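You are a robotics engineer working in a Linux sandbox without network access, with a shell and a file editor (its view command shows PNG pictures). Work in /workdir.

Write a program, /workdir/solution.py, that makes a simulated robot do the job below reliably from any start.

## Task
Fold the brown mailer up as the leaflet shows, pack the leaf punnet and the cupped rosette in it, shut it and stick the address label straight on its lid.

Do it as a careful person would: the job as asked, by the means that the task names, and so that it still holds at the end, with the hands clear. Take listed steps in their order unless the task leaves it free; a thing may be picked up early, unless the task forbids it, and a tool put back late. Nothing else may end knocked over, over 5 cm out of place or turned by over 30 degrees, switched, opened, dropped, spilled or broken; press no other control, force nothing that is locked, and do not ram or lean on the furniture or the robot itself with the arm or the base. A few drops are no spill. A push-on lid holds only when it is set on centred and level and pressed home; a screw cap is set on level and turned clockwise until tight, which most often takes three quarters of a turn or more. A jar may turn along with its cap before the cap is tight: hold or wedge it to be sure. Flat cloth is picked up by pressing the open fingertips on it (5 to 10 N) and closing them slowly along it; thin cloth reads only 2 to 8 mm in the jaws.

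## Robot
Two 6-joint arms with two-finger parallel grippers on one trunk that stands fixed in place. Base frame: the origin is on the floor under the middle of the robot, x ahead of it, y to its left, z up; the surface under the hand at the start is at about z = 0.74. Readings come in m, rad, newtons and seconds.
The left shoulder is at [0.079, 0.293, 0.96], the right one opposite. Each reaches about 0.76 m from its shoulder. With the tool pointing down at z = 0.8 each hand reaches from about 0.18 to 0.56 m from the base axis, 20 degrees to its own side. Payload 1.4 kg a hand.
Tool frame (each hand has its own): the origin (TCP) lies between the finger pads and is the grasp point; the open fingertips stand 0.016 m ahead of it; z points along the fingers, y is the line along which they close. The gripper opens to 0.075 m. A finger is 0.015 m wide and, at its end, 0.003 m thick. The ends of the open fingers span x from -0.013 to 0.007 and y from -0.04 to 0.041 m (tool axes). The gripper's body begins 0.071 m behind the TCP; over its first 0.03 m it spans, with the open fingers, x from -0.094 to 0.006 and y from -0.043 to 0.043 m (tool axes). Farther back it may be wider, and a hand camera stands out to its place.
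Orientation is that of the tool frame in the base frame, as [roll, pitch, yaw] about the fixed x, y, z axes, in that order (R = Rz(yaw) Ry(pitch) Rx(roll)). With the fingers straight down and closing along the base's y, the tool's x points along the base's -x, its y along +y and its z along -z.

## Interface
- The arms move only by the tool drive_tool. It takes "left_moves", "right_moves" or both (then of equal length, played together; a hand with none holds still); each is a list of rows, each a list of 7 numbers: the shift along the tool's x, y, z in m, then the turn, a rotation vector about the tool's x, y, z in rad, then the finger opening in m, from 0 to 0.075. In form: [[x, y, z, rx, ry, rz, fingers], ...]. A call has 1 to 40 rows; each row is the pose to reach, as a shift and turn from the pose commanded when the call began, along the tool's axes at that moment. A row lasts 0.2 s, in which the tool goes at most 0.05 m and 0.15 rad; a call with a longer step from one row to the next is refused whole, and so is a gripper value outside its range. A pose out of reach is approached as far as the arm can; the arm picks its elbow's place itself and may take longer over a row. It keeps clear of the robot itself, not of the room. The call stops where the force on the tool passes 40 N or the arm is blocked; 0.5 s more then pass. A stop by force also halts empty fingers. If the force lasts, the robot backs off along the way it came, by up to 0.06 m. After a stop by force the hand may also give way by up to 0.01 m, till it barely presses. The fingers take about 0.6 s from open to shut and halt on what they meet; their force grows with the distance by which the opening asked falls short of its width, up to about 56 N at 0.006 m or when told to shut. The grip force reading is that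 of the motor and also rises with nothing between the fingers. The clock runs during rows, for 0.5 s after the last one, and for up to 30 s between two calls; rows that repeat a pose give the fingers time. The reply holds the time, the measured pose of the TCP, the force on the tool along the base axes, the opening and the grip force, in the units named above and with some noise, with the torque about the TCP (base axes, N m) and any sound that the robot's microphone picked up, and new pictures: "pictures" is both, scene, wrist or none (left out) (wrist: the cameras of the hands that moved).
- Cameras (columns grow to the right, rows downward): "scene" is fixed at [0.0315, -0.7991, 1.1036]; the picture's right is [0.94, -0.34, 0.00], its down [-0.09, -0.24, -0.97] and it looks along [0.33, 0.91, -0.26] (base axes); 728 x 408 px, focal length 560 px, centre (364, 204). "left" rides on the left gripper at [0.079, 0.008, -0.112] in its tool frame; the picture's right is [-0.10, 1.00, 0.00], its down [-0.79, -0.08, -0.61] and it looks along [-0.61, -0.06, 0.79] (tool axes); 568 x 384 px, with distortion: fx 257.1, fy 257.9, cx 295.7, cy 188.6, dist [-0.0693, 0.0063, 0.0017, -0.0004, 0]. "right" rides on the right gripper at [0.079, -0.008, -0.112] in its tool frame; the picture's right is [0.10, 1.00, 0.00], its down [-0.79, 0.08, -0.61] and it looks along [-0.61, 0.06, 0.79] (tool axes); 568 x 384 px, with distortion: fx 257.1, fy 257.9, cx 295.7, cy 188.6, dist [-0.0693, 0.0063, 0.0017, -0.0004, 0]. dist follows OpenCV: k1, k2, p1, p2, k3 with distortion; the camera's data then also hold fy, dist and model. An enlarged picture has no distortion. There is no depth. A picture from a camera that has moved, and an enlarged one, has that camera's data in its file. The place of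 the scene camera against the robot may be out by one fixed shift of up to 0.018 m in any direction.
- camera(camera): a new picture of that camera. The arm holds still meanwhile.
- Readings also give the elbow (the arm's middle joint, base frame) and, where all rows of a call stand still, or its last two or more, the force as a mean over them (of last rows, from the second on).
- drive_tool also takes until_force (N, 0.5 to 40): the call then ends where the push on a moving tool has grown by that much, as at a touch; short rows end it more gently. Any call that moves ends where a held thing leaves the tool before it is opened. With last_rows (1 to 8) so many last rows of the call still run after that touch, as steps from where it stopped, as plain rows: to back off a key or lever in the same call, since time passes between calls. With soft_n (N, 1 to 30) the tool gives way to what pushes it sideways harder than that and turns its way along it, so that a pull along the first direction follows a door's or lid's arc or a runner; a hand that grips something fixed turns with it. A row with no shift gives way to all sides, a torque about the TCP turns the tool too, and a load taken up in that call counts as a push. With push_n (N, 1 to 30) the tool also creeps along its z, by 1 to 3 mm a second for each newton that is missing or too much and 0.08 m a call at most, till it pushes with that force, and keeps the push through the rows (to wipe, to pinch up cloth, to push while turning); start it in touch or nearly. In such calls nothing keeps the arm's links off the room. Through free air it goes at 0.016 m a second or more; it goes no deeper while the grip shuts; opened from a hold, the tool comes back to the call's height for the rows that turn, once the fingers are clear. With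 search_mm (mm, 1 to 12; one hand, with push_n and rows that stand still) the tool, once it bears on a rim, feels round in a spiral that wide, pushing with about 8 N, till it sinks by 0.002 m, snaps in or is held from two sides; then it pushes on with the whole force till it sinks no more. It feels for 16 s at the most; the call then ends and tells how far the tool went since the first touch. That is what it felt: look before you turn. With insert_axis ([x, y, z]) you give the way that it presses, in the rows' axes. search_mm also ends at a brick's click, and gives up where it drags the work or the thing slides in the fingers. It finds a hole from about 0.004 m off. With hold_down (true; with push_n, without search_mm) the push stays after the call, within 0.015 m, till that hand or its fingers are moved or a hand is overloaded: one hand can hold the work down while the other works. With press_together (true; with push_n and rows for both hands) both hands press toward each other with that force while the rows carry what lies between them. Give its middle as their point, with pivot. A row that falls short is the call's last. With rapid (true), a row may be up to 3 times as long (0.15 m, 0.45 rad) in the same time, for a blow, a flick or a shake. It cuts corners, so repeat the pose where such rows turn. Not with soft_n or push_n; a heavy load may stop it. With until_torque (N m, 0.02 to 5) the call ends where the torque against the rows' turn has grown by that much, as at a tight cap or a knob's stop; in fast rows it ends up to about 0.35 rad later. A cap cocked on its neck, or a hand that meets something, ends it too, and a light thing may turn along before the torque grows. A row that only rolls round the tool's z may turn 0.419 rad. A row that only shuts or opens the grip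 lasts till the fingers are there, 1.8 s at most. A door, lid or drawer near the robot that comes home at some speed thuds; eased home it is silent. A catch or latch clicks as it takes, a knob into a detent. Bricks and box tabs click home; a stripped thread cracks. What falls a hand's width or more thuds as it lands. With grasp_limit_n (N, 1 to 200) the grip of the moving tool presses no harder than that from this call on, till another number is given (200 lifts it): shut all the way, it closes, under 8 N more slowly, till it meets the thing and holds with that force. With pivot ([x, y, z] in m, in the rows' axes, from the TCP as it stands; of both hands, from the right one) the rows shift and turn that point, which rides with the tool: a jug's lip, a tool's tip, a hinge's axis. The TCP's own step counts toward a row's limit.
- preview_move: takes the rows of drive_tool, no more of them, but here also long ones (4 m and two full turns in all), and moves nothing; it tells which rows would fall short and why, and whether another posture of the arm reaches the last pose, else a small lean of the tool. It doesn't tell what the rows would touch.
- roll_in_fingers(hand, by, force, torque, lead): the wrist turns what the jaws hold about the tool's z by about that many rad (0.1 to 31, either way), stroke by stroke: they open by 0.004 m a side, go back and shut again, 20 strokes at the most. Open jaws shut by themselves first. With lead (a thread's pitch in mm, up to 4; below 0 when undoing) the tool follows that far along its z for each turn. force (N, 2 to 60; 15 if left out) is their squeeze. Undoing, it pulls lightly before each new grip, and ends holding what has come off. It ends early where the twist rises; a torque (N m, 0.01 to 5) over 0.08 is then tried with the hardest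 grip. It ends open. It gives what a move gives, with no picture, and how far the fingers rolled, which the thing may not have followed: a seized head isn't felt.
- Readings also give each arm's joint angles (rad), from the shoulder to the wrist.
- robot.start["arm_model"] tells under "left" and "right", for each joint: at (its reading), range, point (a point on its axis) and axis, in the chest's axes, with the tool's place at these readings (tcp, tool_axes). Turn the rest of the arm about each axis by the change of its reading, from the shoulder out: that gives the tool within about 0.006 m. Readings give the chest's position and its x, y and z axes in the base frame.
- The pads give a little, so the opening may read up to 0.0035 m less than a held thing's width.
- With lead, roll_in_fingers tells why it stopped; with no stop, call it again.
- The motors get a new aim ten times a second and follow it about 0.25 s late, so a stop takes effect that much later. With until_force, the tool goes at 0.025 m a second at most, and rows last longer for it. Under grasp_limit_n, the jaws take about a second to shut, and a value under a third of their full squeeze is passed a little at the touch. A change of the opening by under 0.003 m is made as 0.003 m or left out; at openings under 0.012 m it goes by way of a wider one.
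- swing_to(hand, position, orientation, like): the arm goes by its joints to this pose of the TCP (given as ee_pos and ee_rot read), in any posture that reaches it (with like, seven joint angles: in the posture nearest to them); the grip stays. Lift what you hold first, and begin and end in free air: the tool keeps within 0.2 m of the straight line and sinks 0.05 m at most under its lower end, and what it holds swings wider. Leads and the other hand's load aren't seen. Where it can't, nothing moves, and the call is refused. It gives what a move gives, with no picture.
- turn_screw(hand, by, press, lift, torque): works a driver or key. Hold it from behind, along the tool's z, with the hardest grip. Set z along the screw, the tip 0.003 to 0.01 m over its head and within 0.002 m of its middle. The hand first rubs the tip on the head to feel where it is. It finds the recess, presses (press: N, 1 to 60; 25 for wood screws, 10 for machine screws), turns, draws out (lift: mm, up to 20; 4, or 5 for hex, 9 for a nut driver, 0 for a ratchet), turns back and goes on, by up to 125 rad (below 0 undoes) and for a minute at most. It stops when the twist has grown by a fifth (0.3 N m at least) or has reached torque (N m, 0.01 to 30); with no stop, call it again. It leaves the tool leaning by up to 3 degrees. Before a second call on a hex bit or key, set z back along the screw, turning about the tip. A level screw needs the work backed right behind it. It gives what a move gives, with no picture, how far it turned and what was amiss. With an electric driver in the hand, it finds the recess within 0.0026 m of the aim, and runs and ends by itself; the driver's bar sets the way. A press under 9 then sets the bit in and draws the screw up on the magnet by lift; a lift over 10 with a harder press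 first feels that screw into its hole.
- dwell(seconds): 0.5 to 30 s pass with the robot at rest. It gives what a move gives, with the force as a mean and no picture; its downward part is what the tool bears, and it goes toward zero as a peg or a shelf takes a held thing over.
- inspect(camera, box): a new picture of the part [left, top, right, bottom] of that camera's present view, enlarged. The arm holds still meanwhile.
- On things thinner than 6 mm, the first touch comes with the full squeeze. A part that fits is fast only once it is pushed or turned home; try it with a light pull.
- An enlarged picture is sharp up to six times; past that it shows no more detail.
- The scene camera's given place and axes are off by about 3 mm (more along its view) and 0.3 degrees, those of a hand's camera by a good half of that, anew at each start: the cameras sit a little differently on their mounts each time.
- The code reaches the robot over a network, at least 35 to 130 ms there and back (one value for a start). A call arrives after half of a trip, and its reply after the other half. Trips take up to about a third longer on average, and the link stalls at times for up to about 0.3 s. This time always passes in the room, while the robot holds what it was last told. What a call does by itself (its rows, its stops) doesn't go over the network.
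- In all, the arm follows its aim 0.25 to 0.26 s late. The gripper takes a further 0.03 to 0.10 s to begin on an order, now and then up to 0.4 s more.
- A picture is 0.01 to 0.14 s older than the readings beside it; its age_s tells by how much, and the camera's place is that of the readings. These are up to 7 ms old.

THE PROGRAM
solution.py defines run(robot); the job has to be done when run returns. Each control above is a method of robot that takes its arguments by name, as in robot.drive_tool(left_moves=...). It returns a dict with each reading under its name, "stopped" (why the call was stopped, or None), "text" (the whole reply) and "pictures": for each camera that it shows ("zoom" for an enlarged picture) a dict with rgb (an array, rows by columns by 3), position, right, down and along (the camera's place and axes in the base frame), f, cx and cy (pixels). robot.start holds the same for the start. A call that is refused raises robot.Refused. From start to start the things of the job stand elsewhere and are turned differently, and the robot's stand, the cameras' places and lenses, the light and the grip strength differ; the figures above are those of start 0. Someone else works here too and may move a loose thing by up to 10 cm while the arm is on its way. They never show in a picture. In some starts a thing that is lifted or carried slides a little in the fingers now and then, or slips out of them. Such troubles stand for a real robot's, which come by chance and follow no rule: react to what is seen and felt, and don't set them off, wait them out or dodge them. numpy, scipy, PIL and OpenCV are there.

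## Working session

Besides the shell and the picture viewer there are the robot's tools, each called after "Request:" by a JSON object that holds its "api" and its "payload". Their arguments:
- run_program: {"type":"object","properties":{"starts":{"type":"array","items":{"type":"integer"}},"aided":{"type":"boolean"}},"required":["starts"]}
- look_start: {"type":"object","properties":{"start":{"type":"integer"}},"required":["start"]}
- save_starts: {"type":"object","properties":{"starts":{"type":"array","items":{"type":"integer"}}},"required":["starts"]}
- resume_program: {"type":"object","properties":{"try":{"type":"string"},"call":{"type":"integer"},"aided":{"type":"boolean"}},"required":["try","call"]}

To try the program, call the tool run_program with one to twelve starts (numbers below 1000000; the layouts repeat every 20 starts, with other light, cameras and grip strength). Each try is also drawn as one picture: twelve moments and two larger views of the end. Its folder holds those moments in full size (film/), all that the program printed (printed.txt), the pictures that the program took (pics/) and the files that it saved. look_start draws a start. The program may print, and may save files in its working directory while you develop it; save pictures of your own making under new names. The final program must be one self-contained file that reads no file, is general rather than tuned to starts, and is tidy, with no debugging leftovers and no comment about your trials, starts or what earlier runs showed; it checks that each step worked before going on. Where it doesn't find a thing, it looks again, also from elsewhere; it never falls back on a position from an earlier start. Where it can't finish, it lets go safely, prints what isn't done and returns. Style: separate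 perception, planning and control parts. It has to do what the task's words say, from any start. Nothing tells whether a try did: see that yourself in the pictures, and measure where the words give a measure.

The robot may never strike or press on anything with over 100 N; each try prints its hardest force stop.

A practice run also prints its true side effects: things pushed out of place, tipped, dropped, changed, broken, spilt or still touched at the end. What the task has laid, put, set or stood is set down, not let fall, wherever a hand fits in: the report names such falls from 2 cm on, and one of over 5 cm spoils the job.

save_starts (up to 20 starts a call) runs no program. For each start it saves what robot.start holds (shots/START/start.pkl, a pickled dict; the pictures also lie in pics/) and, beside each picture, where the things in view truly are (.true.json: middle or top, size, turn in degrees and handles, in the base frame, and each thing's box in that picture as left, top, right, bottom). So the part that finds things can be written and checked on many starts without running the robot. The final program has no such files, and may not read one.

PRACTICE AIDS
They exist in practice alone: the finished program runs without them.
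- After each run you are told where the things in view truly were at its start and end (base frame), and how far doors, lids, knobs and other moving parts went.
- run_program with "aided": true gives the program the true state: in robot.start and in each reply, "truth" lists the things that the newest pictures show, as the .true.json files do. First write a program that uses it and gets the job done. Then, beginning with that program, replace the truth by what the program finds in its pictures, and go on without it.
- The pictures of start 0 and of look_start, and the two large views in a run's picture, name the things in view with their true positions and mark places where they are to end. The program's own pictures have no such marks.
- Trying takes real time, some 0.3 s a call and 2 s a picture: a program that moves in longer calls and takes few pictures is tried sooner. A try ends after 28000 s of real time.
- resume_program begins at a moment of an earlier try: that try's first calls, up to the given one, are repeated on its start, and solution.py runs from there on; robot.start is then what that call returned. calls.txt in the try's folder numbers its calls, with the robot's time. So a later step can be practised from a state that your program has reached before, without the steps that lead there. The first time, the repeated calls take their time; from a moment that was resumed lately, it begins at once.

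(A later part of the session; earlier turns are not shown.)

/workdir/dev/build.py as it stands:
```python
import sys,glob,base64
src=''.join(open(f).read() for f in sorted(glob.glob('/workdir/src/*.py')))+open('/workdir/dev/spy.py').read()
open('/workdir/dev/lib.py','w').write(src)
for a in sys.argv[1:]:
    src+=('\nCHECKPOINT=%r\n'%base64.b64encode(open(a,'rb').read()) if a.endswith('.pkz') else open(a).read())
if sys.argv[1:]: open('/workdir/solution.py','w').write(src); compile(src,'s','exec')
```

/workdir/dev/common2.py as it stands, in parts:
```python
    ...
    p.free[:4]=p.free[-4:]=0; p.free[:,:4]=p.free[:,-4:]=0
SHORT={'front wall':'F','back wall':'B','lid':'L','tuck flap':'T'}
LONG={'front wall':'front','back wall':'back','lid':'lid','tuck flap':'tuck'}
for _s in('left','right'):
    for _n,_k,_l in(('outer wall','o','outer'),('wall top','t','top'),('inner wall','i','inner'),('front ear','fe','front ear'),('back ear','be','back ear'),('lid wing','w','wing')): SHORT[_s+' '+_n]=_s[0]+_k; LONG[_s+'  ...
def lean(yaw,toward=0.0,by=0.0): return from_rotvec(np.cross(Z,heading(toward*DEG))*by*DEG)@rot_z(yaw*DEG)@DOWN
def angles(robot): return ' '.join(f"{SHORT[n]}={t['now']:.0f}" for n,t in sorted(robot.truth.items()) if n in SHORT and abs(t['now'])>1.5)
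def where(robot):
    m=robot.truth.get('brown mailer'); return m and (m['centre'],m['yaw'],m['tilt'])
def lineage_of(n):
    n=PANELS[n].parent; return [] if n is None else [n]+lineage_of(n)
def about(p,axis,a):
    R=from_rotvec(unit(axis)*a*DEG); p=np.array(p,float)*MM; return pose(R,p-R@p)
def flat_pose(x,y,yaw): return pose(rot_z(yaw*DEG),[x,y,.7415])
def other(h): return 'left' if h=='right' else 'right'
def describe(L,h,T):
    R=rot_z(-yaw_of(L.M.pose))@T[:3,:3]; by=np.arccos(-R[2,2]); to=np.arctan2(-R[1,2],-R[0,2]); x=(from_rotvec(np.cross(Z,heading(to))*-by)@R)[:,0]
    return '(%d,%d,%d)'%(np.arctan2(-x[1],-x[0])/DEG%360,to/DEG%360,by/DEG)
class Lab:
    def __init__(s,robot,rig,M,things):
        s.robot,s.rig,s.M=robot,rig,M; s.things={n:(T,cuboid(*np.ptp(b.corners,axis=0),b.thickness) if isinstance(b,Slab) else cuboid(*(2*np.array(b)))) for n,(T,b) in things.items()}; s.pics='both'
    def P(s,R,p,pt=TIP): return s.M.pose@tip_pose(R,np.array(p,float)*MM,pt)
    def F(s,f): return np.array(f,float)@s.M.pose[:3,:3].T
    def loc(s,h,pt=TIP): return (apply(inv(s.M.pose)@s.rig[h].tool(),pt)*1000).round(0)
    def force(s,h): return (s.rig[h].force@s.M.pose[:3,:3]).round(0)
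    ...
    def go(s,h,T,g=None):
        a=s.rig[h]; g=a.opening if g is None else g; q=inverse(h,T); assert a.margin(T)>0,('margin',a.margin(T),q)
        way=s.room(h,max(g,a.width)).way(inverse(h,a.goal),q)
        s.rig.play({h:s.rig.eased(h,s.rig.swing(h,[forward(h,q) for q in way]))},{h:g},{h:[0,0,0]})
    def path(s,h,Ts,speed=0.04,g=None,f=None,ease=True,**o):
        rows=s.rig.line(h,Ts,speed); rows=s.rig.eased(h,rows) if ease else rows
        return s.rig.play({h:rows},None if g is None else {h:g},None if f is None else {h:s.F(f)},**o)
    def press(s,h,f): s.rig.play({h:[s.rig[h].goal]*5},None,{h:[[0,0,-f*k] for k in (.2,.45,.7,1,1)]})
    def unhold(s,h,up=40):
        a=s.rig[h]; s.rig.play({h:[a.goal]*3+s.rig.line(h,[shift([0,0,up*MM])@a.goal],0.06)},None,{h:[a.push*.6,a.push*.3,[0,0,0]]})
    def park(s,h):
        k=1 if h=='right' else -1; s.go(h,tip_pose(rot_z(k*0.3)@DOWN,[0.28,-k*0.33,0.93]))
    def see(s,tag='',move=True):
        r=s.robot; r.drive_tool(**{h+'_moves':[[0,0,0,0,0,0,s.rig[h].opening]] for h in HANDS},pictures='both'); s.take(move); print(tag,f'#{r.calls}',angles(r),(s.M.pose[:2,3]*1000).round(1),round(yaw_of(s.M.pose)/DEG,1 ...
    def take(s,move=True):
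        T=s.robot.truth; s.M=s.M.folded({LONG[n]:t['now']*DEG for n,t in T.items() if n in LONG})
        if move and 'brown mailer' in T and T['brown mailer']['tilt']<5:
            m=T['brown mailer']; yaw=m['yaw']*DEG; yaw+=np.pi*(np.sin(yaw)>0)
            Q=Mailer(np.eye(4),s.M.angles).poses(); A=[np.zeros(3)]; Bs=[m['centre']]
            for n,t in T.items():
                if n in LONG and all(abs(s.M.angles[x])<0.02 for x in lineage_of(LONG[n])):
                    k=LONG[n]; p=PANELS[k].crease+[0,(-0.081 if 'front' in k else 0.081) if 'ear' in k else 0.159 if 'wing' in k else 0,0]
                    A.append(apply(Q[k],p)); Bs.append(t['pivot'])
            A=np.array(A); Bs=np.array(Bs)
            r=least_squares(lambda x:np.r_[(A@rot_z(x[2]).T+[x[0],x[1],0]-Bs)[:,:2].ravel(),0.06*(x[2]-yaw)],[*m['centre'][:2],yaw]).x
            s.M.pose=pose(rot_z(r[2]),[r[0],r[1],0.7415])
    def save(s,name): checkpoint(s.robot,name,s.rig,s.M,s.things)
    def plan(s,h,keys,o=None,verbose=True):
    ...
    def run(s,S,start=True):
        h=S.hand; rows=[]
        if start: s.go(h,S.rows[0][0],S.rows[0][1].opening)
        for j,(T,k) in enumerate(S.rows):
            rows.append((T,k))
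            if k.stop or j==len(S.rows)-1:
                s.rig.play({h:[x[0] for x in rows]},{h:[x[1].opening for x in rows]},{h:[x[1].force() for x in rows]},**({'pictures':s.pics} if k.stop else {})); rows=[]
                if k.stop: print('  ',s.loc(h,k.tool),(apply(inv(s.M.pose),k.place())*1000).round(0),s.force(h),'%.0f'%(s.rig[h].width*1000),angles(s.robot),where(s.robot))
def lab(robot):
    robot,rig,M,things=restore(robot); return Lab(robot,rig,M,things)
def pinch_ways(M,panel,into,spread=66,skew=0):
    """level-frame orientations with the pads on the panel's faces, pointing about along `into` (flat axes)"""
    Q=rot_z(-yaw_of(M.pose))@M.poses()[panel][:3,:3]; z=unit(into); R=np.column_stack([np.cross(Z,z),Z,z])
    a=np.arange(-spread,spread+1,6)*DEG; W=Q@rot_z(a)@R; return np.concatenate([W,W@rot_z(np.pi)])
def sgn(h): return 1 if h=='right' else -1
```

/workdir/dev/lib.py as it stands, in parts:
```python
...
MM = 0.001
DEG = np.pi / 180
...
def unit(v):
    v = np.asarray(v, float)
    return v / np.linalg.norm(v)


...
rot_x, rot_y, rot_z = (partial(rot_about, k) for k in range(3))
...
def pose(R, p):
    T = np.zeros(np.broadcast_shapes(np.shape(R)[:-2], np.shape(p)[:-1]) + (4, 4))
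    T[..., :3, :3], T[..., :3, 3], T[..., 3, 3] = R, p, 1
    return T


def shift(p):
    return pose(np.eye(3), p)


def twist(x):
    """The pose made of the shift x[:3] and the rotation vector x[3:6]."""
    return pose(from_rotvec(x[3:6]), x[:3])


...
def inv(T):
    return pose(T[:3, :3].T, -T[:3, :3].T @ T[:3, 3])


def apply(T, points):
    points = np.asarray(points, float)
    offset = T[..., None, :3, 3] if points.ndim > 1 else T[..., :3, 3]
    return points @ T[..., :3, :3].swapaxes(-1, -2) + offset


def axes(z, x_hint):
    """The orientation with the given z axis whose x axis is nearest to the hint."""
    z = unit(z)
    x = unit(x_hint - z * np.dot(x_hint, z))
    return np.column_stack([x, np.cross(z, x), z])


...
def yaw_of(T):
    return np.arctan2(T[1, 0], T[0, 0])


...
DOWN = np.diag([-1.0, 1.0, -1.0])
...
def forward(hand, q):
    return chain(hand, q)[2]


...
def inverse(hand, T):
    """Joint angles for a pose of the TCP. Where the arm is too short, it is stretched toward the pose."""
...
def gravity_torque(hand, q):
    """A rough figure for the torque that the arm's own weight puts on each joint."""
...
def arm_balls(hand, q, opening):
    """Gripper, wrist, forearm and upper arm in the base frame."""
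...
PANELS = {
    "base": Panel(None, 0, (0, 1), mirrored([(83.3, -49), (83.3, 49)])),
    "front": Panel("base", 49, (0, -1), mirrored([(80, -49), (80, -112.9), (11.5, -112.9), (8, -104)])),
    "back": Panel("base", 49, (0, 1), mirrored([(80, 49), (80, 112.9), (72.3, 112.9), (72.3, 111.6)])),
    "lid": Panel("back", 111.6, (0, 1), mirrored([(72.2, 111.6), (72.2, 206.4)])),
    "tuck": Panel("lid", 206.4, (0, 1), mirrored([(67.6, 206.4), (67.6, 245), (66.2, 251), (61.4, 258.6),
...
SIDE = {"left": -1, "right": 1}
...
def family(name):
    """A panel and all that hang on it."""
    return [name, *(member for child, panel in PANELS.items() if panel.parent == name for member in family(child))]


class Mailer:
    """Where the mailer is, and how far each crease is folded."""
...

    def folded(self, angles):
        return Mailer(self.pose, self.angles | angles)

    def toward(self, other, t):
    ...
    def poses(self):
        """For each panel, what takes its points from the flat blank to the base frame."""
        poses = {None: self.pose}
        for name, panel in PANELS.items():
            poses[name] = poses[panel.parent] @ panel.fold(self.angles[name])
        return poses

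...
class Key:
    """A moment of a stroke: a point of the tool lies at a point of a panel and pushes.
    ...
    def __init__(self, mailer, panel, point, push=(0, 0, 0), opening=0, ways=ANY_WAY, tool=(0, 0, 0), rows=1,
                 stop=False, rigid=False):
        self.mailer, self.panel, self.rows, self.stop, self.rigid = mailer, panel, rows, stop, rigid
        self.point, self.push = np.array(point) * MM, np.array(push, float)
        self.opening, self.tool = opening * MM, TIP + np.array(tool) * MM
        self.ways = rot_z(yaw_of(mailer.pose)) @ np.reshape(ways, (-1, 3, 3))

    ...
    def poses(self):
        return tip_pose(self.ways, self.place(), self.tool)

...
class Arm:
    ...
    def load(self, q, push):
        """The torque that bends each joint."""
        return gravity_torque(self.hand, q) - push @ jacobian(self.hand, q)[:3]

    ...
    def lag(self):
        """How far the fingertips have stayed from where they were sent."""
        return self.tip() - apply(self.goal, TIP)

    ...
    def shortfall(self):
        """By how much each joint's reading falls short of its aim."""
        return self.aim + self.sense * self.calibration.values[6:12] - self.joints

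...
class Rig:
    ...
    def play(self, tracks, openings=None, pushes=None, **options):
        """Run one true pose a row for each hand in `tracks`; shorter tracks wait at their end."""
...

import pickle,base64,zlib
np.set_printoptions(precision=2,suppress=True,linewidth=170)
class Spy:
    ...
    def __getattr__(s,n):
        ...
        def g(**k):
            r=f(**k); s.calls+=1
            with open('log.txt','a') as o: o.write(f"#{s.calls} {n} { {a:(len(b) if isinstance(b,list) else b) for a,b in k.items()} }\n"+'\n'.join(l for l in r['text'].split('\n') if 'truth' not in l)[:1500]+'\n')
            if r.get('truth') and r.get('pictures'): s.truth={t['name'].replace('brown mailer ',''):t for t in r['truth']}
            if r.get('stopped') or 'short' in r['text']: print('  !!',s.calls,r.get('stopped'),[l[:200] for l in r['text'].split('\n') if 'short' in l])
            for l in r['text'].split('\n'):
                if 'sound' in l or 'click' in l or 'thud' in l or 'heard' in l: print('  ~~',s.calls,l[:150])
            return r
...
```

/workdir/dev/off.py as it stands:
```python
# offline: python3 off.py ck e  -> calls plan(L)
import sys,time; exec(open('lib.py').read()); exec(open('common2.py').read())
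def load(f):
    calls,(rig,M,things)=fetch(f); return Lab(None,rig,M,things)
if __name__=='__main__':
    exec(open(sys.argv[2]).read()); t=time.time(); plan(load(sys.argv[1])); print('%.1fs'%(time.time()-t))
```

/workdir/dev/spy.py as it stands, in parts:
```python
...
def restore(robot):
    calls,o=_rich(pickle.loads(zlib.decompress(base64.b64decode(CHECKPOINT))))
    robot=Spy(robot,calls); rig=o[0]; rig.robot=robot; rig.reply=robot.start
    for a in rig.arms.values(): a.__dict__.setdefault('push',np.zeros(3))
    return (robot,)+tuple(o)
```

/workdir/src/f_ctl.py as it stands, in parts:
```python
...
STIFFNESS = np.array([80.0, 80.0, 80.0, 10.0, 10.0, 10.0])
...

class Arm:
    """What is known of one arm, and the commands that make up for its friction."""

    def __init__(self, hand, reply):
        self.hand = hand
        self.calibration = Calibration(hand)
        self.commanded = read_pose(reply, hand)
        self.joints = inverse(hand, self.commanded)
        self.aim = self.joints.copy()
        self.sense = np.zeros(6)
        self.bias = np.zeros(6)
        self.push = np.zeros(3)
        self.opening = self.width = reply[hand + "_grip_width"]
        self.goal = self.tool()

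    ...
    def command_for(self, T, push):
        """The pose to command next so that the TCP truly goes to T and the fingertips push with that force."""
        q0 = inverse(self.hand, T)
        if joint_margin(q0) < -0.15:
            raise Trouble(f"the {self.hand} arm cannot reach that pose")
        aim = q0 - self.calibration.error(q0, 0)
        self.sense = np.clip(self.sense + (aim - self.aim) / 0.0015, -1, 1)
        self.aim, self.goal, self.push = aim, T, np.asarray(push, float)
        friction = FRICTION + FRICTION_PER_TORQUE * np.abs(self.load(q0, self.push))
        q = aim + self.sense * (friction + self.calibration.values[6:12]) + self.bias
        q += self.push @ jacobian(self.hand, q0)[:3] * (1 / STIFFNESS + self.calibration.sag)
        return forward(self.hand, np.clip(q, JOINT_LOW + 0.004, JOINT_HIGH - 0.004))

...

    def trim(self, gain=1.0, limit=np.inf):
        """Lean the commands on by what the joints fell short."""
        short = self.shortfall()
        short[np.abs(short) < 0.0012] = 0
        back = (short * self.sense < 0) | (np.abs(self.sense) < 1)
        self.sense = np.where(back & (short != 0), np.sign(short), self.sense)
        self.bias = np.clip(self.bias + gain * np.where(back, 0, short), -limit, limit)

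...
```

```bash
cd /workdir; python3 - <<'E'
p='/workdir/src/e_stroke.py'; s=open(p).read()
s=s.replace("""                 stop=False, rigid=False):
        self.mailer, self.panel, self.rows, self.stop, self.rigid = mailer, panel, rows, stop, rigid""","""                 stop=False, rigid=False, wait=0):
        self.mailer, self.panel, self.rows, self.rigid = mailer, panel, rows, rigid
        self.stop, self.wait = stop or wait > 0, wait""")
open(p,'w').write(s)
E
cat > src/g_folds.py <<'E'


# ======================================================================
# Planning: the folds. Each is a list of keys for the hand on the given side of the mailer.
# ======================================================================

SETTING_TIME = 12


def grasp_ways(mailer, panel, into, spread):
    """Orientations with the pads on a panel's faces, pointing about along `into` in the flat blank's axes."""
    tilt = rot_z(-yaw_of(mailer.pose)) @ mailer.poses()[panel][:3, :3]
    z = unit(into)
    ways = tilt @ rot_z(np.arange(-spread, spread + 1, 6) * DEG) @ np.column_stack([np.cross(Z, z), Z, z])
    return np.concatenate([ways, ways @ rot_z(np.pi)])


ASTRIDE = (rot_x(np.arange(-24, 49, 3) * DEG)[:, None] @ rot_y(np.array([-6, 0, 6]) * DEG)
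           @ rot_z(np.pi / 2) @ DOWN).reshape(-1, 3, 3)


def overfold_back(mailer, side, top):
    """Press the back wall far over and hold it there, so that it springs back to upright."""
    s, start = SIDE[side], mailer.angles["back"] / DEG

    def key(angle, u, v, w, push, **options):
        return Key(mailer.folded(back=angle), "back", (s * u, v, w), (0, 0, push), **options)

    stages = [(start, 106, 166, -20, 1), (55, 106, 166, -18, 1), (75, 104, 166, -14, 1.5), (95, 85, 160, -5, 1.5),
              (112, 70, 135, -4, 2), (130, 55, 102, -3, 3)]
    stages = [stage for stage in stages if stage[0] >= start]
    back = [key(*stage[:4], stage[4] / 2) for stage in stages[::-1] if stage[0] > 90]
    return [key(start, 150, 166, -22, 0), *(key(*stage) for stage in stages), key(top, 55, 98, -3, 4),
            key(top, 55, 98, -3, 4, rows=2, wait=SETTING_TIME), *back, key(84, 95, 160, -22, 0),
            key(84, 150, 160, -28, 0)]


def take_front(mailer, side):
    """Pinch the front wall, which stands it upright."""
    s, angle = SIDE[side], min(mailer.angles["front"], np.pi / 2)
    v = -49 - (64 * np.cos(angle) + 33 / np.tan(angle)) / 2
    ways = grasp_ways(mailer.folded(front=90), "front", Y, 48)
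    ways = ways[ways[:, 0, 2] * s < -0.45]
    taken = Mailer(mailer.pose @ shift([0, (v + 49) * MM, 0]), mailer.angles).folded(front=90)
    return [Key(mailer, "base", (s * 68, v, 83), opening=56, ways=ways),
            Key(mailer, "base", (s * 48, v, 33), opening=56, ways=ways, rigid=True, rows=8),
            Key(taken, "base", (s * 48, -49, 33), ways=ways, rigid=True, rows=8)]


def fold_ear(mailer, side, wall, top):
    """Push an ear far round and hold it there, so that it springs back square to its wall."""
    name, s = f"{side} {wall} ear", SIDE[side]
    t, low, reach = (1, 12, 36) if wall == "back" else (-1, 24, 32)
    start = mailer.angles[name] / DEG

    def key(angle, radius, w, push=0, height=low, **options):
        return Key(mailer.folded(**{name: angle}), name, (s * (80 + radius), t * (49 + height), w), (0, 0, push),
                   **options)

    return [key(start, 50, -22, height=low + 25), key(start, reach, -8),
            *(key(angle, reach, -2, 1.2) for angle in np.linspace(start + 15, top, 7)),
            key(top, reach, -2, 1.2, rows=2, wait=SETTING_TIME), key(130, reach, -3), key(100, reach, -5),
            key(90, reach + 2, -16), key(90, 40, -30, height=low + 45)]


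def side_key(mailer, side, angles, radius, v, w, push=0, drag=0, opening=0, **options):
    """A fingertip lies behind the inner wall; of open jaws it is the inner one."""
    s = SIDE[side]
    if opening:
        options |= {"ways": ASTRIDE, "tool": (0, s * opening / 2, 0)}
    folded = mailer.folded(**{f"{side} {part}": angle for part, angle in zip(("outer", "top", "inner"), angles)})
    return Key(folded, side + " inner", (s * (153.1 + radius), v, w), (s * drag, 0, push), opening, **options)


def roll_side(mailer, side):
    """From under the raised side flap: sweep it up, roll it in over the ears and bring the jaws round it."""
    key = partial(side_key, mailer, side)
    return [key((12, 0, 0), 80, -28, -24), key((12, 0, 0), 47, -28, -20, stop=True),
            key((35, 0, 0), 47, -20, -10, 1.5), key((60, 0, 0), 42, -12, -4, 1.5), key((91, 0, 0), 38, -8, -3, 2),
            key((91, 20, 0), 38, -8, -3, 3, opening=1), key((91, 30, 0), 39, -8, -3, 3, opening=66, rows=12, stop=True),
            key((91, 55, 10), 42, -8, -3, 3, 1, 66), key((91, 70, 25), 45, -8, -3, 3, 1, 66, stop=True),
            key((91, 72, 55), 48, -6, -3, 2, 1, 60, stop=True), key((90, 75, 80), 49, -5, -3, 2, 0.5, 36, rows=5, stop=True),
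            key((90, 85, 88), 50, -5, -1.5, opening=16, rows=5, stop=True)]


def press_ridge(mailer, side):
    """Leave the squeezed side wall and press its ridge home."""
    s = SIDE[side]

    def key(v, w, opening, push=0, **options):
        return Key(mailer, "base", (s * 80, v, w), (0, 0, -push), opening, ASTRIDE, **options)

    return [key(-5, 14, 16), key(-10, 70, 16, rows=6), key(-10, 71, 0, rows=4), key(-10, 65, 0, rows=2),
            key(-10, 65, 0, 14, rows=3), key(-10, 65, 0, 14, rows=3, stop=True), key(-10, 66, 0, rows=2),
            key(-25, 100, 0)]


def take_side(mailer, side):
    """Clamp a finished side wall."""
    s, ways = SIDE[side], ASTRIDE[1::3]
    return [Key(mailer, "base", (s * 80, -35, 95), opening=36, ways=ways),
            Key(mailer, "base", (s * 80, -14, 36), opening=36, ways=ways, rigid=True, rows=8),
            Key(mailer, "base", (s * 80, -14, 36), ways=ways, rigid=True, rows=5)]
E
python3 - <<'E'
p='/workdir/src/b_box.py'; s=open(p).read()
s=s.replace('''    def folded(self, angles):
        return Mailer(self.pose, self.angles | angles)
''','''    def folded(self, **degrees):
        return Mailer(self.pose, self.angles | {name: angle * DEG for name, angle in degrees.items()})

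    def placed(self, T):
        return Mailer(T, self.angles)
''')
open(p,'w').write(s)
p='/workdir/dev/common2.py'; s=open(p).read()
a=s.index("    def take(s,move=True):"); b=s.index("    def save(s,name)")
s=s[:a]+"    def take(s,move=True): s.M=true_mailer(s.robot.truth,s.M)\n"+s[b:]
s=s.replace("s.take(move); print(tag,f'#{r.calls}',angles(r),(s.M.pose[:2,3]*1000).round(1),round(yaw_of(s.M.pose)/DEG,1),(where(r) or [0,0,'?'])[2])","s.take(move); print(tag,f'#{r.calls}',show(s.M))")
s=s.replace("""angles(s.robot),where(s.robot))
def lab""","""show(true_mailer(s.robot.truth,s.M)))
                if k.stop and k.wait: s.robot.dwell(seconds=k.wait)
def lab""")
s=s[:s.index("def pinch_ways")]+'''def sgn(h): return 1 if h=='right' else -1
def part(S,a,b):
    S=copy.copy(S); S.rows=S.rows[a:b]; return S
def stops(S): return [j+1 for j,(T,k) in enumerate(S.rows) if k.stop]
'''
open(p,'w').write(s)
open('/workdir/dev/spy.py','a').write('''
SHORT={'front wall':'F','back wall':'B','lid':'L','tuck flap':'T'}
LONG={'front wall':'front','back wall':'back','lid':'lid','tuck flap':'tuck'}
CENTRE={'base':(0,0),'front':(0,-81),'back':(0,81),'lid':(0,160),'tuck':(0,235.7)}
for _s in('left','right'):
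    for _n,_k,_l,_c in(('outer wall','o','outer',(115,0)),('wall top','t','top',(149.7,0)),('inner wall','i','inner',(184,0)),('front ear','fe','front ear',(101.5,-79)),('back ear','be','back ear',(101.5,79)),('lid wing','w','wing',(96,159))):
        SHORT[_s+' '+_n]=_s[0]+_k; LONG[_s+' '+_n]=_s+' '+_l; CENTRE[_s+' '+_l]=(_c[0]*SIDE[_s],_c[1])
def true_mailer(T,M):
    M=M.folded(**{LONG[n]:t['now'] for n,t in T.items() if n in LONG}); seen={LONG[n]:t for n,t in T.items() if n in LONG}
    if 'brown mailer' in T: seen['base']=T['brown mailer']
    hidden=[n for n in PANELS if n not in seen and n!='base' and any(c in seen for c in family(n))]; P0=flat=pose(rot_z(yaw_of(M.pose)),[*M.pose[:2,3],.7415])
    def make(x): return Mailer(P0@twist(x[:6]),M.angles|{n:M.angles[n]+a for n,a in zip(hidden,x[6:])})
    def res(x):
        Q=make(x).poses(); r=[x*[.01,.01,.05,.003,.003,.001,*[.001]*len(hidden)]]
        for n,t in seen.items():
            r.append(apply(Q[n],np.r_[CENTRE[n],0]*MM)-t['centre'])
            if 'axis' in t: a=Q[n][:3,:3]@PANELS[n].axis; r.append(0.1*(a*np.sign(a@t['axis'])-t['axis']))
        return np.concatenate(r)
    return make(least_squares(res,np.zeros(6+len(hidden))).x)
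def show(M):
    k={v:SHORT[n] for n,v in LONG.items()}; w=M.pose[:3,2]@rot_z(yaw_of(M.pose))
    return ' '.join(f"{k[n]}={a/DEG:.0f}" for n,a in M.angles.items() if abs(a)>2.5*DEG)+' (%.0f %.0f %.0f %.1f)'%(*M.pose[:2,3]*1000,M.pose[2,3]*1000-741.5,yaw_of(M.pose)/DEG)+(' tilt u%.0f v%.0f'%tuple(w[:2]/DEG) if np.hypot(*w[:2])>1.5*DEG else '')
''')
E
python3 - <<'E'
import json,glob,numpy as np
exec(open('/workdir/dev/lib.py').read().split('import pickle')[0])
acc={}
for s in range(20):
  T={}
  for f in glob.glob(f'/workdir/shots/{s}/pics/*.true.json'):
    for t in json.load(open(f))['things']: T[t['name']]=t
  m=T['brown mailer']; y=m['yaw']*DEG; y+=np.pi*(np.sin(y)>0); B=inv(pose(rot_z(y),m['centre']))
  for n,t in T.items():
    if 'now' in t: c=apply(B,t['centre'])*1000; acc.setdefault(n.replace('left ','').replace('right ',''),[]).append([abs(c[0]),c[1]])
for n,v in acc.items(): print(n,np.mean(v,0).round(1),len(v))
E
```

```text
brown mailer back wall [ 0.6 80.7] 14
brown mailer back ear [101.3  79. ] 27
brown mailer inner wall [1.838e+02 1.000e-01] 32
brown mailer lid [  0.6 159. ] 5
brown mailer lid wing [ 95.2 158.9] 15
brown mailer wall top [149.9   0. ] 36
brown mailer outer wall [ 1.151e+02 -1.000e-01] 35
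brown mailer front ear [101.4 -79. ] 28
brown mailer tuck flap [  0.7 234.4] 2
brown mailer front wall [  0.5 -80.2] 12
```

```bash
cd /workdir; sed -i "s/'front':(0,-81),'back':(0,81),'lid':(0,160),'tuck':(0,235.7)/'front':(0,-80.2),'back':(0,80.7),'lid':(0,159),'tuck':(0,234.4)/; s/(96,159)/(95.2,159)/" dev/spy.py
cat > dev/e27.py <<'E'
def carry(L,h,goal):
    T=goal@inv(L.M.pose)@L.rig[h].goal; L.path(h,[T],0.06); L.M=L.M.placed(goal)
def plan(L):
    M0=L.M.folded(back=88,front=90,**{'left back ear':90,'left front ear':90})
    for x,y,yaw in ((.36,-.09,-84),(.39,-.09,-84),(.39,-.09,-95),(.39,-.09,-72),(.42,-.09,-84),(.39,-.13,-84)):
        L.M=M0.placed(flat_pose(x,y,yaw)); print(x,y,yaw)
        S=L.plan('right',take_front(L.M,'right'),np.zeros((1,4))); o=arm_balls('right',inverse('right',S.rows[-1][0]),.003)
        L.plan('left',roll_side(L.M,'left'),o)
def run(robot):
    L=lab(robot); L.see('start'); L.run(L.plan('right',overfold_back(L.M,'right',146))); L.unhold('left'); L.park('left'); L.see('back'); L.save('back')
    L.run(L.plan('right',take_front(L.M,'right'))); L.see('pinched'); T0=L.rig['right'].goal; L.unhold('right',15); L.path('right',[T0]); L.see('set')
    carry(L,'right',flat_pose(.39,-.11,-84)); L.press('right',20); L.see('moved'); L.save('held')
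    for w in ('back','front'):
        L.run(L.plan('left',fold_ear(L.M,'left',w,152))); L.see('ear'); L.save(w+'ear')
E
cd dev; python3 build.py; python3 off.py ../runs/032_start1/ck_b2.pkz e27.py; cd ..; python3 dev/build.py runs/032_start1/ck_b2.pkz dev/common2.py dev/e27.py
```

```text
0.36 -0.09 -84
 plan 0.4 17 rows (0,360,29) (0,360,29) (0,360,29) (0,360,29) (0,360,29) (0,360,29) {}
 plan 15.7 63 rows (44,217,38) (77,194,51) (90,214,40) (88,258,32) (88,258,30) (88,258,30) {'left top': 2.1, 'left inner': 3.9, 'plinth': 0.7}
0.39 -0.09 -84
 plan 0.4 17 rows (0,360,29) (0,360,29) (0,360,29) (0,360,29) (0,360,29) (0,360,29) {}
 plan 122.7 62 rows (135,277,51) (132,225,50) (108,234,44) (87,260,39) (88,259,33) (88,258,30) {'left top': 2.1, 'left inner': 7.5, 'plinth': 0.6, 'board': 105.3}
0.39 -0.09 -95
 plan 0.5 17 rows (180,360,36) (180,360,36) (180,360,36) (180,360,36) (180,360,36) (180,360,36) {}
 plan 12.3 65 rows (90,105,16) (102,171,47) (90,197,29) (89,262,28) (88,259,33) (88,258,30) {'left top': 2.1, 'left inner': 3.1}
0.39 -0.09 -72
 plan 0.3 17 rows (0,360,29) (0,360,29) (0,360,29) (0,360,29) (0,360,29) (0,360,29) {}
 plan 21.4 63 rows (135,210,23) (117,185,41) (105,200,27) (88,257,29) (88,258,30) (88,258,30) {'left top': 2.1, 'left inner': 3.1, 'plinth': 2.4, 'board': 1.6, 'other arm': 2.2}
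0.42 -0.09 -84
 plan 0.4 17 rows (0,360,29) (0,360,29) (0,360,29) (0,360,29) (0,360,29) (0,360,29) {}
 plan 14.6 66 rows (105,52,11) (90,172,46) (90,197,29) (89,262,28) (88,258,30) (88,258,30) {'left top': 2.1, 'left inner': 3.1, 'board': 1.2}
0.39 -0.13 -84
 plan 0.4 17 rows (0,360,29) (0,360,29) (0,360,29) (0,360,29) (0,360,29) (0,360,29) {}
 plan 11.2 64 rows (75,217,38) (90,205,46) (90,215,39) (88,259,36) (88,259,33) (88,258,30) {'left top': 2.1, 'left inner': 3.1}
3.9s
```

Request:
{"api": "resume_program", "payload": {"try": "032_start1", "call": 125, "aided": true}}

```text
start 1: the program ran to its end; ended at 411 s after 27 calls; force stops 0; side effects: post box front is still touched; picture: runs/055_start1/film.png
truly, at the start (base frame, m): brown mailer middle [0.282, -0.097, 0.741], turned -84.0 degrees; leaf punnet middle [0.357, 0.23, 0.76], turned -59.0 degrees; brown mailer inside top [0.286, -0.096, 0.743], turned -84.0 degrees; cupped rosette middle [0.442, 0.282, 0.763], turned -59.0 degrees; address label middle [0.419, -0.427, 0.815], turned -106.0 degrees; brown mailer right back ear middle [0.371, -0.189, 0.741], turned to 0.0 degrees (shut 90.0, open 0.0); brown mailer right outer wall middle [0.294, -0.211, 0.741], turned to -0.0 degrees (shut 90.0, open 0.0); brown mailer left inner wall middle [0.264, 0.086, 0.741], turned to -0.0 degrees (shut 90.0, open 0.0); brown mailer right wall top middle [0.298, -0.246, 0.741], turned to -0.0 degrees (shut 90.0, open 0.0); brown mailer left wall top middle [0.267, 0.052, 0.741], turned to -0.0 degrees (shut 90.0, open 0.0); brown mailer back wall middle [0.363, -0.088, 0.741], turned to -0.0 degrees (shut 90.0, open 0.0); brown mailer right inner wall middle [0.301, -0.28, 0.741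], turned to -0.0 degrees (shut 90.0, open 0.0); brown mailer right lid wing middle [0.45, -0.175, 0.741], turned to 0.0 degrees (shut 90.0, open 0.0); brown mailer left outer wall middle [0.271, 0.018, 0.741], turned to -0.0 degrees (shut 90.0, open 0.0); brown mailer left back ear middle [0.351, 0.012, 0.741], turned to 0.0 degrees (shut 90.0, open 0.0); brown mailer right front ear middle [0.214, -0.206, 0.741], turned to -0.0 degrees (shut 90.0, open 0.0)
truly, at the end (base frame, m): brown mailer middle [0.385, -0.107, 0.742], turned -83.0 degrees; leaf punnet middle [0.357, 0.231, 0.76], turned -59.0 degrees; brown mailer inside top [0.389, -0.107, 0.743], turned -83.0 degrees; cupped rosette middle [0.443, 0.282, 0.763], turned -59.0 degrees; address label middle [0.419, -0.427, 0.815], turned -106.0 degrees; brown mailer right front ear middle [0.347, -0.214, 0.771], turned to 0.4 degrees (shut 90.0, open 0.0); brown mailer front wall middle [0.335, -0.114, 0.773], turned to 86.7 degrees (shut 90.0, open 0.0); brown mailer left front ear middle [0.347, -0.032, 0.773], turned to 91.2 degrees (shut 90.0, open 0.0); brown mailer left back ear middle [0.416, -0.018, 0.777], turned to 76.8 degrees (shut 90.0, open 0.0); brown mailer left outer wall middle [0.372, 0.007, 0.742], turned to 0.0 degrees (shut 90.0, open 0.0); brown mailer left wall top middle [0.367, 0.041, 0.742], turned to -0.2 degrees (shut 90.0, open 0.0); brown mailer right outer wall middle [0.399, -0.222, 0.742], turned to 0.4 degrees (shut 90.0, open 0.0); brown mailer left lid wing middle [0.465, -0.002, 0.843], turned to -0.0 degrees (shut 90.0, open 0.0); brown mailer left inner wall middle [0.363, 0.075, 0.742], turned to 0.2 degrees (shut 90.0, open 0.0); brown mailer right wall top middle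 [0.403, -0.256, 0.742], turned to 0.4 degrees (shut 90.0, open 0.0); brown mailer back wall middle [0.446, -0.1, 0.771], turned to 67.1 degrees (shut 90.0, open 0.0)
truly, parts that move: brown mailer right back ear turns from 90 (shut) to 0 (open) degrees: 0 at the start, -32.5 to 0 on the way, -15 at the end; brown mailer right outer wall turns from 90 (shut) to 0 (open) degrees: -0 at the start, -0 to 0.4 on the way, 0.4 at the end; brown mailer left inner wall turns from 90 (shut) to 0 (open) degrees: -0 at the start, -0 to 0.3 on the way, 0.2 at the end; brown mailer right wall top turns from 90 (shut) to 0 (open) degrees: -0 at the start, -0 to 0.5 on the way, 0.4 at the end; brown mailer left wall top turns from 90 (shut) to 0 (open) degrees: -0 at the start, -0.2 to -0 on the way, -0.2 at the end; brown mailer back wall turns from 90 (shut) to 0 (open) degrees: -0 at the start, -0 to 149.4 on the way, 67.1 at the end; brown mailer right inner wall turns from 90 (shut) to 0 (open) degrees: -0 at the start, -0 to -0 on the way, 0 at the end; brown mailer right lid wing turns from 90 (shut) to 0 (open) degrees: 0 at the start, 0 to 1.5 on the way, 1.4 at the end
start #126 F=51 B=76 lbe=-7 rbe=-7 (339 -91 0 -83.2)
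 plan 0.7 52 rows (45,275,9) (53,279,4) (75,137,6) (75,137,6) (75,137,5) (75,180,0) {'tuck': 4.5}
   [ 61. -11.  41.] [55. 10. 30.] [ 1.  4. 13.] 0 F=51 B=145 L=13 lbe=-17 rbe=-17 (339 -91 0 -83.2)
back #133 F=51 B=89 lbe=-7 rbe=-16 (338 -91 0 -83.2)
checkpoint back call 133
 plan 0.5 17 rows (359,0,30) (359,0,30) (359,0,30) (359,0,30) (359,0,30) (359,0,30) {}
  !! 135 stopped in row 16 (right hand): the held thing left the tool; the commanded pose is now the measured one []
pinched #136 F=87 B=86 lbe=-7 rbe=-16 (326 -86 0 -83.1)
set #139 F=87 B=86 lbe=-7 rbe=-16 (326 -86 0 -83.0)
moved #142 F=87 B=86 lbe=-7 rbe=-16 (385 -105 1 -83.0)
checkpoint held call 142
 plan 4.0 40 rows (135,185,41) (134,188,38) (135,211,36) (135,213,56) (135,205,46) (135,205,46) {}
   [-57.  28.   1.] [-49.  31.  13.] [-1. -0.  1.] 0 F=87 B=71 lbe=131 rbe=-16 (385 -107 0 -83.2)
ear #147 F=87 B=67 lbe=77 rbe=-15 (385 -107 0 -83.2)
checkpoint backear call 147
 plan 2.5 35 rows (135,230,29) (135,230,29) (135,210,23) (135,177,27) (135,177,27) (135,177,27) {'left front ear': 0.7}
   [-56. -33.  20.] [-53. -34.  25.] [-3. -1.  1.] 0 F=87 B=67 lfe=152 lbe=77 rbe=-15 (386 -107 0 -83.2)
ear #152 F=87 B=67 lfe=91 lbe=77 rbe=-15 (385 -107 0 -83.1)
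checkpoint frontear call 152
```

```bash
cd /workdir/runs/055_start1; ls pics | grep png | tr '\n' ' '; grep -n "drive\|dwell" calls.txt | sed -n '140,148p' | cut -c1-100
```

```text
173_left.png 173_right.png 173_scene.png 174_left.png 174_right.png 174_scene.png 176_right.png 176_scene.png 182_left.png 182_right.png 182_scene.png 185_left.png 185_right.png 185_scene.png 188_left.png 188_right.png 188_scene.png 191_left.png 191_right.png 191_scene.png 193_left.png 193_scene.png 196_left.png 196_right.png 196_scene.png 198_left.png 198_scene.png 201_left.png 201_right.png 201_scene.png 
```

```bash
cd /workdir/runs/055_start1/pics; python3 - <<'E'
import cv2,numpy as np
a=cv2.imread('193_scene.png')[100:400,250:600]; b=cv2.imread('193_left.png'); c=cv2.imread('196_right.png')
cv2.imwrite('/tmp/m.png',np.hstack([cv2.resize(a,(448,384)),b,c[:,:400]]))
E
```

```text
(no output)
```

View /tmp/m.png

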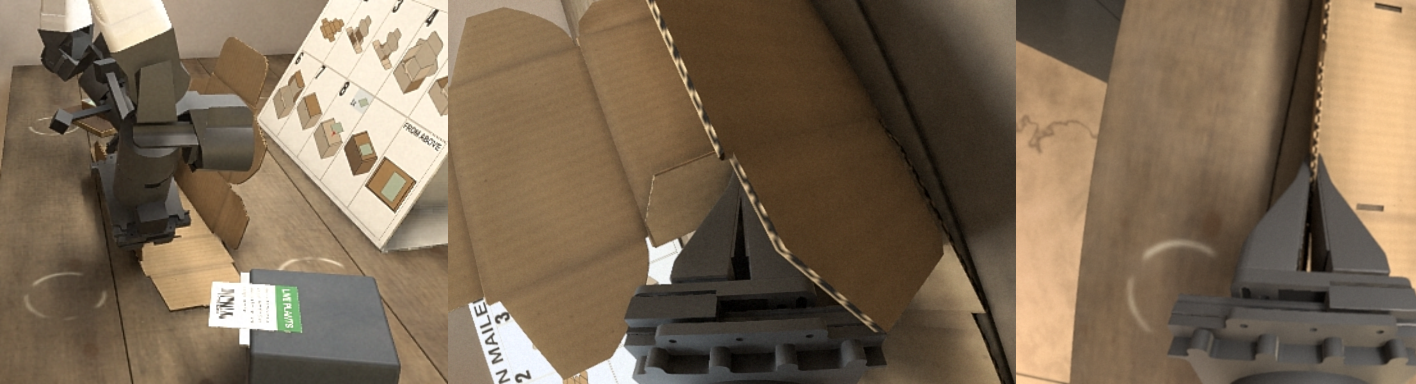

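```bash
cd /workdir; cat > dev/e28.py <<'E'
def run(robot):
    L=lab(robot); S=L.plan('left',fold_ear(L.M,'left','back',152)); a=L.rig['left']; print(a.bias/DEG)
    L.go('left',S.rows[0][0],0)
    for j in range(0,28,3):
        R=S.rows[j:j+3]; L.rig.play({'left':[x[0] for x in R]},None,{'left':[x[1].force() for x in R]},pictures='scene')
        print(describe(L,'left',R[-1][0]),L.loc('left'),(a.lag()@L.M.pose[:3,:3]*1000).round(0),(a.shortfall()/DEG).round(1),a.sense.round(0),'%.0f'%(R[-1][1].mailer.angles['left back ear']/DEG),show(true_mailer(L.robot.truth,L.M))[:28])
E
python3 dev/build.py runs/055_start1/ck_held.pkz dev/common2.py dev/e28.py
```

```text
(no output)
```

Request:
{"api": "resume_program", "payload": {"try": "055_start1", "call": 142, "aided": true}}

```text
start 1: the program ran to its end; ended at 375 s after 11 calls; force stops 0; side effects: post box front is still touched; post box left back ear is still touched; picture: runs/056_start1/film.png
truly, at the start (base frame, m): brown mailer middle [0.282, -0.097, 0.741], turned -84.0 degrees; leaf punnet middle [0.357, 0.23, 0.76], turned -59.0 degrees; brown mailer inside top [0.286, -0.096, 0.743], turned -84.0 degrees; cupped rosette middle [0.442, 0.282, 0.763], turned -59.0 degrees; address label middle [0.419, -0.427, 0.815], turned -106.0 degrees; brown mailer right back ear middle [0.371, -0.189, 0.741], turned to 0.0 degrees (shut 90.0, open 0.0); brown mailer right outer wall middle [0.294, -0.211, 0.741], turned to -0.0 degrees (shut 90.0, open 0.0); brown mailer left inner wall middle [0.264, 0.086, 0.741], turned to -0.0 degrees (shut 90.0, open 0.0); brown mailer right wall top middle [0.298, -0.246, 0.741], turned to -0.0 degrees (shut 90.0, open 0.0); brown mailer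 left wall top middle [0.267, 0.052, 0.741], turned to -0.0 degrees (shut 90.0, open 0.0); brown mailer back wall middle [0.363, -0.088, 0.741], turned to -0.0 degrees (shut 90.0, open 0.0); brown mailer right inner wall middle [0.301, -0.28, 0.741], turned to -0.0 degrees (shut 90.0, open 0.0); brown mailer right lid wing middle [0.45, -0.175, 0.741], turned to 0.0 degrees (shut 90.0, open 0.0); brown mailer left outer wall middle [0.271, 0.018, 0.741], turned to -0.0 degrees (shut 90.0, open 0.0); brown mailer left back ear middle [0.351, 0.012, 0.741], turned to 0.0 degrees (shut 90.0, open 0.0); brown mailer right front ear middle [0.214, -0.206, 0.741], turned to -0.0 degrees (shut 90.0, open 0.0)
truly, at the end (base frame, m): brown mailer middle [0.385, -0.107, 0.742], turned -83.0 degrees; leaf punnet middle [0.357, 0.231, 0.76], turned -59.0 degrees; brown mailer inside top [0.389, -0.106, 0.743], turned -83.0 degrees; cupped rosette middle [0.443, 0.282, 0.763], turned -59.0 degrees; address label middle [0.419, -0.427, 0.815], turned -106.0 degrees; brown mailer left back ear middle [0.418, -0.029, 0.777], turned to 107.9 degrees (shut 90.0, open 0.0); brown mailer left outer wall middle [0.371, 0.008, 0.742], turned to 0.0 degrees (shut 90.0, open 0.0); brown mailer right front ear middle [0.347, -0.213, 0.771], turned to 0.4 degrees (shut 90.0, open 0.0); brown mailer front wall middle [0.334, -0.113, 0.773], turned to 86.7 degrees (shut 90.0, open 0.0); brown mailer left front ear middle [0.322, -0.012, 0.771], turned to 0.7 degrees (shut 90.0, open 0.0); brown mailer left wall top middle [0.366, 0.042, 0.742], turned to -0.2 degrees (shut 90.0, open 0.0); brown mailer back wall middle [0.446, -0.099, 0.771], turned to 66.0 degrees (shut 90.0, open 0.0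); brown mailer right outer wall middle [0.399, -0.221, 0.742], turned to 0.4 degrees (shut 90.0, open 0.0); brown mailer left inner wall middle [0.362, 0.076, 0.742], turned to 0.2 degrees (shut 90.0, open 0.0); brown mailer left lid wing middle [0.465, -0.001, 0.843], turned to -0.0 degrees (shut 90.0, open 0.0); brown mailer right wall top middle [0.403, -0.255, 0.742], turned to 0.4 degrees (shut 90.0, open 0.0)
truly, parts that move: brown mailer right back ear turns from 90 (shut) to 0 (open) degrees: 0 at the start, -32.5 to 0 on the way, -15.5 at the end; brown mailer right outer wall turns from 90 (shut) to 0 (open) degrees: -0 at the start, -0 to 0.4 on the way, 0.4 at the end; brown mailer left inner wall turns from 90 (shut) to 0 (open) degrees: -0 at the start, -0 to 0.3 on the way, 0.2 at the end; brown mailer right wall top turns from 90 (shut) to 0 (open) degrees: -0 at the start, -0 to 0.5 on the way, 0.4 at the end; brown mailer left wall top turns from 90 (shut) to 0 (open) degrees: -0 at the start, -0.2 to -0 on the way, -0.2 at the end; brown mailer back wall turns from 90 (shut) to 0 (open) degrees: -0 at the start, -0 to 149.4 on the way, 66 at the end; brown mailer right inner wall turns from 90 (shut) to 0 (open) degrees: -0 at the start, -0 to -0 on the way, 0 at the end; brown mailer right lid wing turns from 90 (shut) to 0 (open) degrees: 0 at the start, 0 to 1.5 on the way, 1.4 at the end
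 plan 4.0 40 rows (135,185,41) (134,188,38) (135,211,36) (135,213,56) (135,205,46) (135,205,46) {}
[0. 0. 0. 0. 0. 0.]
(135,185,41) [-124.   66.   18.] [-3. -5. -5.] [-0.1 -0.4 -0.5 -0.3 -0.2 -0.2] [-1.  1.  1. -1. -1. -1.] -7 F=86 B=86 lbe=-14 rbe=-16 (3
(135,185,41) [-119.   52.    7.] [-3. -3. -5.] [-0.2 -0.5 -0.3 -0.3 -0.1  0.1] [-1. -1.  1. -1. -1. -1.] 1 F=86 B=86 lbe=5 rbe=-16 (384
(135,192,36) [-114.   32.   13.] [-1. -5. -0.] [-0.  -0.  -0.3 -0.5 -1.  -0.1] [-1. -1.  1. -1. -1. -1.] 24 F=86 B=86 lbe=34 rbe=-16 (38
(135,197,33) [-104.   19.   12.] [-2. -3. -3.] [-0.1 -0.2 -0.1 -0.6 -0.3 -0.1] [-1. -1.  1. -1. -1. -1.] 56 F=86 B=86 lbe=61 rbe=-16 (38
(135,204,34) [-85.   8.  11.] [-2. -7. -4.] [ 0.1 -0.2 -0.3 -0.6 -0.7 -0.1] [-1. -1.  1. -1. -1. -1.] 88 F=86 B=86 lbe=92 rbe=-16 (38
(135,211,42) [-69.  16.  12.] [-3. -1. -3.] [ 0.1  0.1  0.  -0.9  0.9  0. ] [ 1.  1. -1. -1.  1. -1.] 116 F=86 B=79 lbe=117 rbe=-16 (3
(135,209,51) [-61.  20.   4.] [ -7.  -5. -10.] [-0.1 -0.2 -0.4 -1.9  0.4  0.2] [-1.  1.  1. -1. -1. -1.] 140 F=86 B=80 lbe=130 rbe=-16 (3
(135,213,56) [-55.  27.   2.] [ -6.  -4. -11.] [-0.  -0.5 -0.3 -1.5  0.4  0.1] [-1.  1.  1. -1. -1. -1.] 152 F=86 B=76 lbe=144 rbe=-16 (3
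(135,209,51) [-58.  25.   7.] [-4. -1. -7.] [ 0.1 -0.6 -0.4  0.2  1.1 -0.1] [ 1. -1. -1.  1.  1.  1.] 141 F=86 B=67 lbe=129 rbe=-16 (3
(135,205,46) [-69.  18.   9.] [-4.  1. -6.] [-0.  -0.5 -0.3  0.2  1.  -0.3] [ 1. -1.  1. -1.  1.  1.] 120 F=87 B=66 lbe=108 rbe=-16 (3
```

```bash
cd /workdir; python3 - <<'E'
p='/workdir/src/f_ctl.py'; s=open(p).read()
s=s.replace("""        self.push = np.zeros(3)
        self.opening = self.width""","""        self.push = np.zeros(3)
        self.habits, self.habit_slopes, self.lessons = np.zeros(13), np.zeros((6, 13)), []
        self.opening = self.width""")
s=s.replace("""        q = aim + self.sense * (friction + self.calibration.values[6:12]) + self.bias
""","""        droop = gravity_torque(self.hand, q0) / STIFFNESS
        self.habit_slopes = np.c_[np.diag(self.sense * friction), np.diag(-droop), -droop] * HABIT_SPREAD
        q = aim + self.sense * (friction + self.calibration.values[6:12]) + self.habit_slopes @ self.habits + self.bias
""")
s=s.replace("""    def trim(self,""","""    def learn(self):
        \"\"\"At rest in free air: refit how much more friction and droop this arm has than is usual.\"\"\"
        needed = self.shortfall() + self.habit_slopes @ self.habits + self.bias
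        if np.abs(self.shortfall()).max() < 2.5 * DEG:
            self.lessons.append(np.c_[self.habit_slopes, needed] / (0.25 * DEG))
            rows = np.vstack(self.lessons)
            self.habits = np.linalg.solve(rows[:, :-1].T @ rows[:, :-1] + np.eye(13), rows[:, :-1].T @ rows[:, -1])

    def trim(self,""")
s=s.replace("""* DEG


class Arm:""","""* DEG
HABIT_SPREAD = np.r_[np.full(6, 0.25), np.full(6, 0.03), 0.07]


class Arm:""")
open(p,'w').write(s)
p='/workdir/dev/spy.py'; s=open(p).read()
s=s.replace("for a in rig.arms.values(): a.__dict__.setdefault('push',np.zeros(3))","""for a in rig.arms.values():
        for k,v in dict(push=np.zeros(3),habits=np.zeros(13),habit_slopes=np.zeros((6,13)),lessons=[]).items(): a.__dict__.setdefault(k,v)""")
open(p,'w').write(s)
p='/workdir/dev/common2.py'; s=open(p).read()
s=s.replace("""[forward(h,q) for q in way]))},{h:g},{h:[0,0,0]})
""","""[forward(h,q) for q in way]))},{h:g},{h:[0,0,0]}); a.learn()
""")
open(p,'w').write(s)
p='/workdir/src/g_folds.py'; s=open(p).read()
a=s.index("def fold_ear"); b=s.index("def side_key")
s=s[:a]+'''def fold_ear(mailer, side, wall, top):
    """Push an ear far round and hold it there, so that it springs back square to its wall.

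    The fingertip slides down and outward on the ear all the while, lest it drags the wall open.
    """
    name, s, t = f"{side} {wall} ear", SIDE[side], 1 if wall == "back" else -1
    start = mailer.angles[name] / DEG

    def key(angle, radius, height, w=-2, push=0, **options):
        return Key(mailer.folded(**{name: angle}), name, (s * (80 + radius), t * (49 + height), w), (0, 0, push),
                   **options)

    sweep = zip(np.linspace(start + 15, top, 7), (28, 26, 24, 24, 26, 29, 32), (44, 44, 42, 40, 35, 29, 24))
    return [key(start, 55, 55, -22), key(start, 30, 44, -8), *(key(*stage, push=1.5) for stage in sweep),
            key(top, 32, 24, push=1.5, rows=2, wait=SETTING_TIME), key(128, 35, 18, push=0.5), key(100, 37, 13, -3),
            key(90, 38, 13, -16), key(90, 40, 55, -30)]


'''+s[b:]
open(p,'w').write(s)
E
cat > dev/e28.py <<'E'
def run(robot):
    L=lab(robot); a=L.rig['left']; rng=np.random.default_rng(0)
    for k in range(10):
        L.go('left',L.P(lean(rng.uniform(60,130),rng.uniform(180,270),rng.uniform(10,45)),np.array([-150,0,130])+rng.uniform(-30,30,3)),0); print((a.lag()*1000).round(1),end='')
    print((a.habits*HABIT_SPREAD).round(2))
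    S=L.plan('left',fold_ear(L.M,'left','back',152))
    L.go('left',S.rows[0][0],0)
    for j in range(0,len(S.rows),3):
        R=S.rows[j:j+3]; L.rig.play({'left':[x[0] for x in R]},None,{'left':[x[1].force() for x in R]},pictures='scene')
        print(describe(L,'left',R[-1][0]),L.loc('left'),(a.lag()@L.M.pose[:3,:3]*1000).round(0),(a.shortfall()/DEG).round(1),'%.0f'%(R[-1][1].mailer.angles['left back ear']/DEG),show(true_mailer(L.robot.truth,L.M))[:20])
        if any(x[1].wait and x[1].stop for x in R): L.robot.dwell(seconds=12)
    L.save('backear'); L.run(L.plan('left',fold_ear(L.M.folded(**{'left back ear':90}),'left','front',152))); L.see('ears'); L.save('ears')
E
python3 dev/build.py runs/055_start1/ck_held.pkz dev/common2.py dev/e28.py
```

```text
(no output)
```

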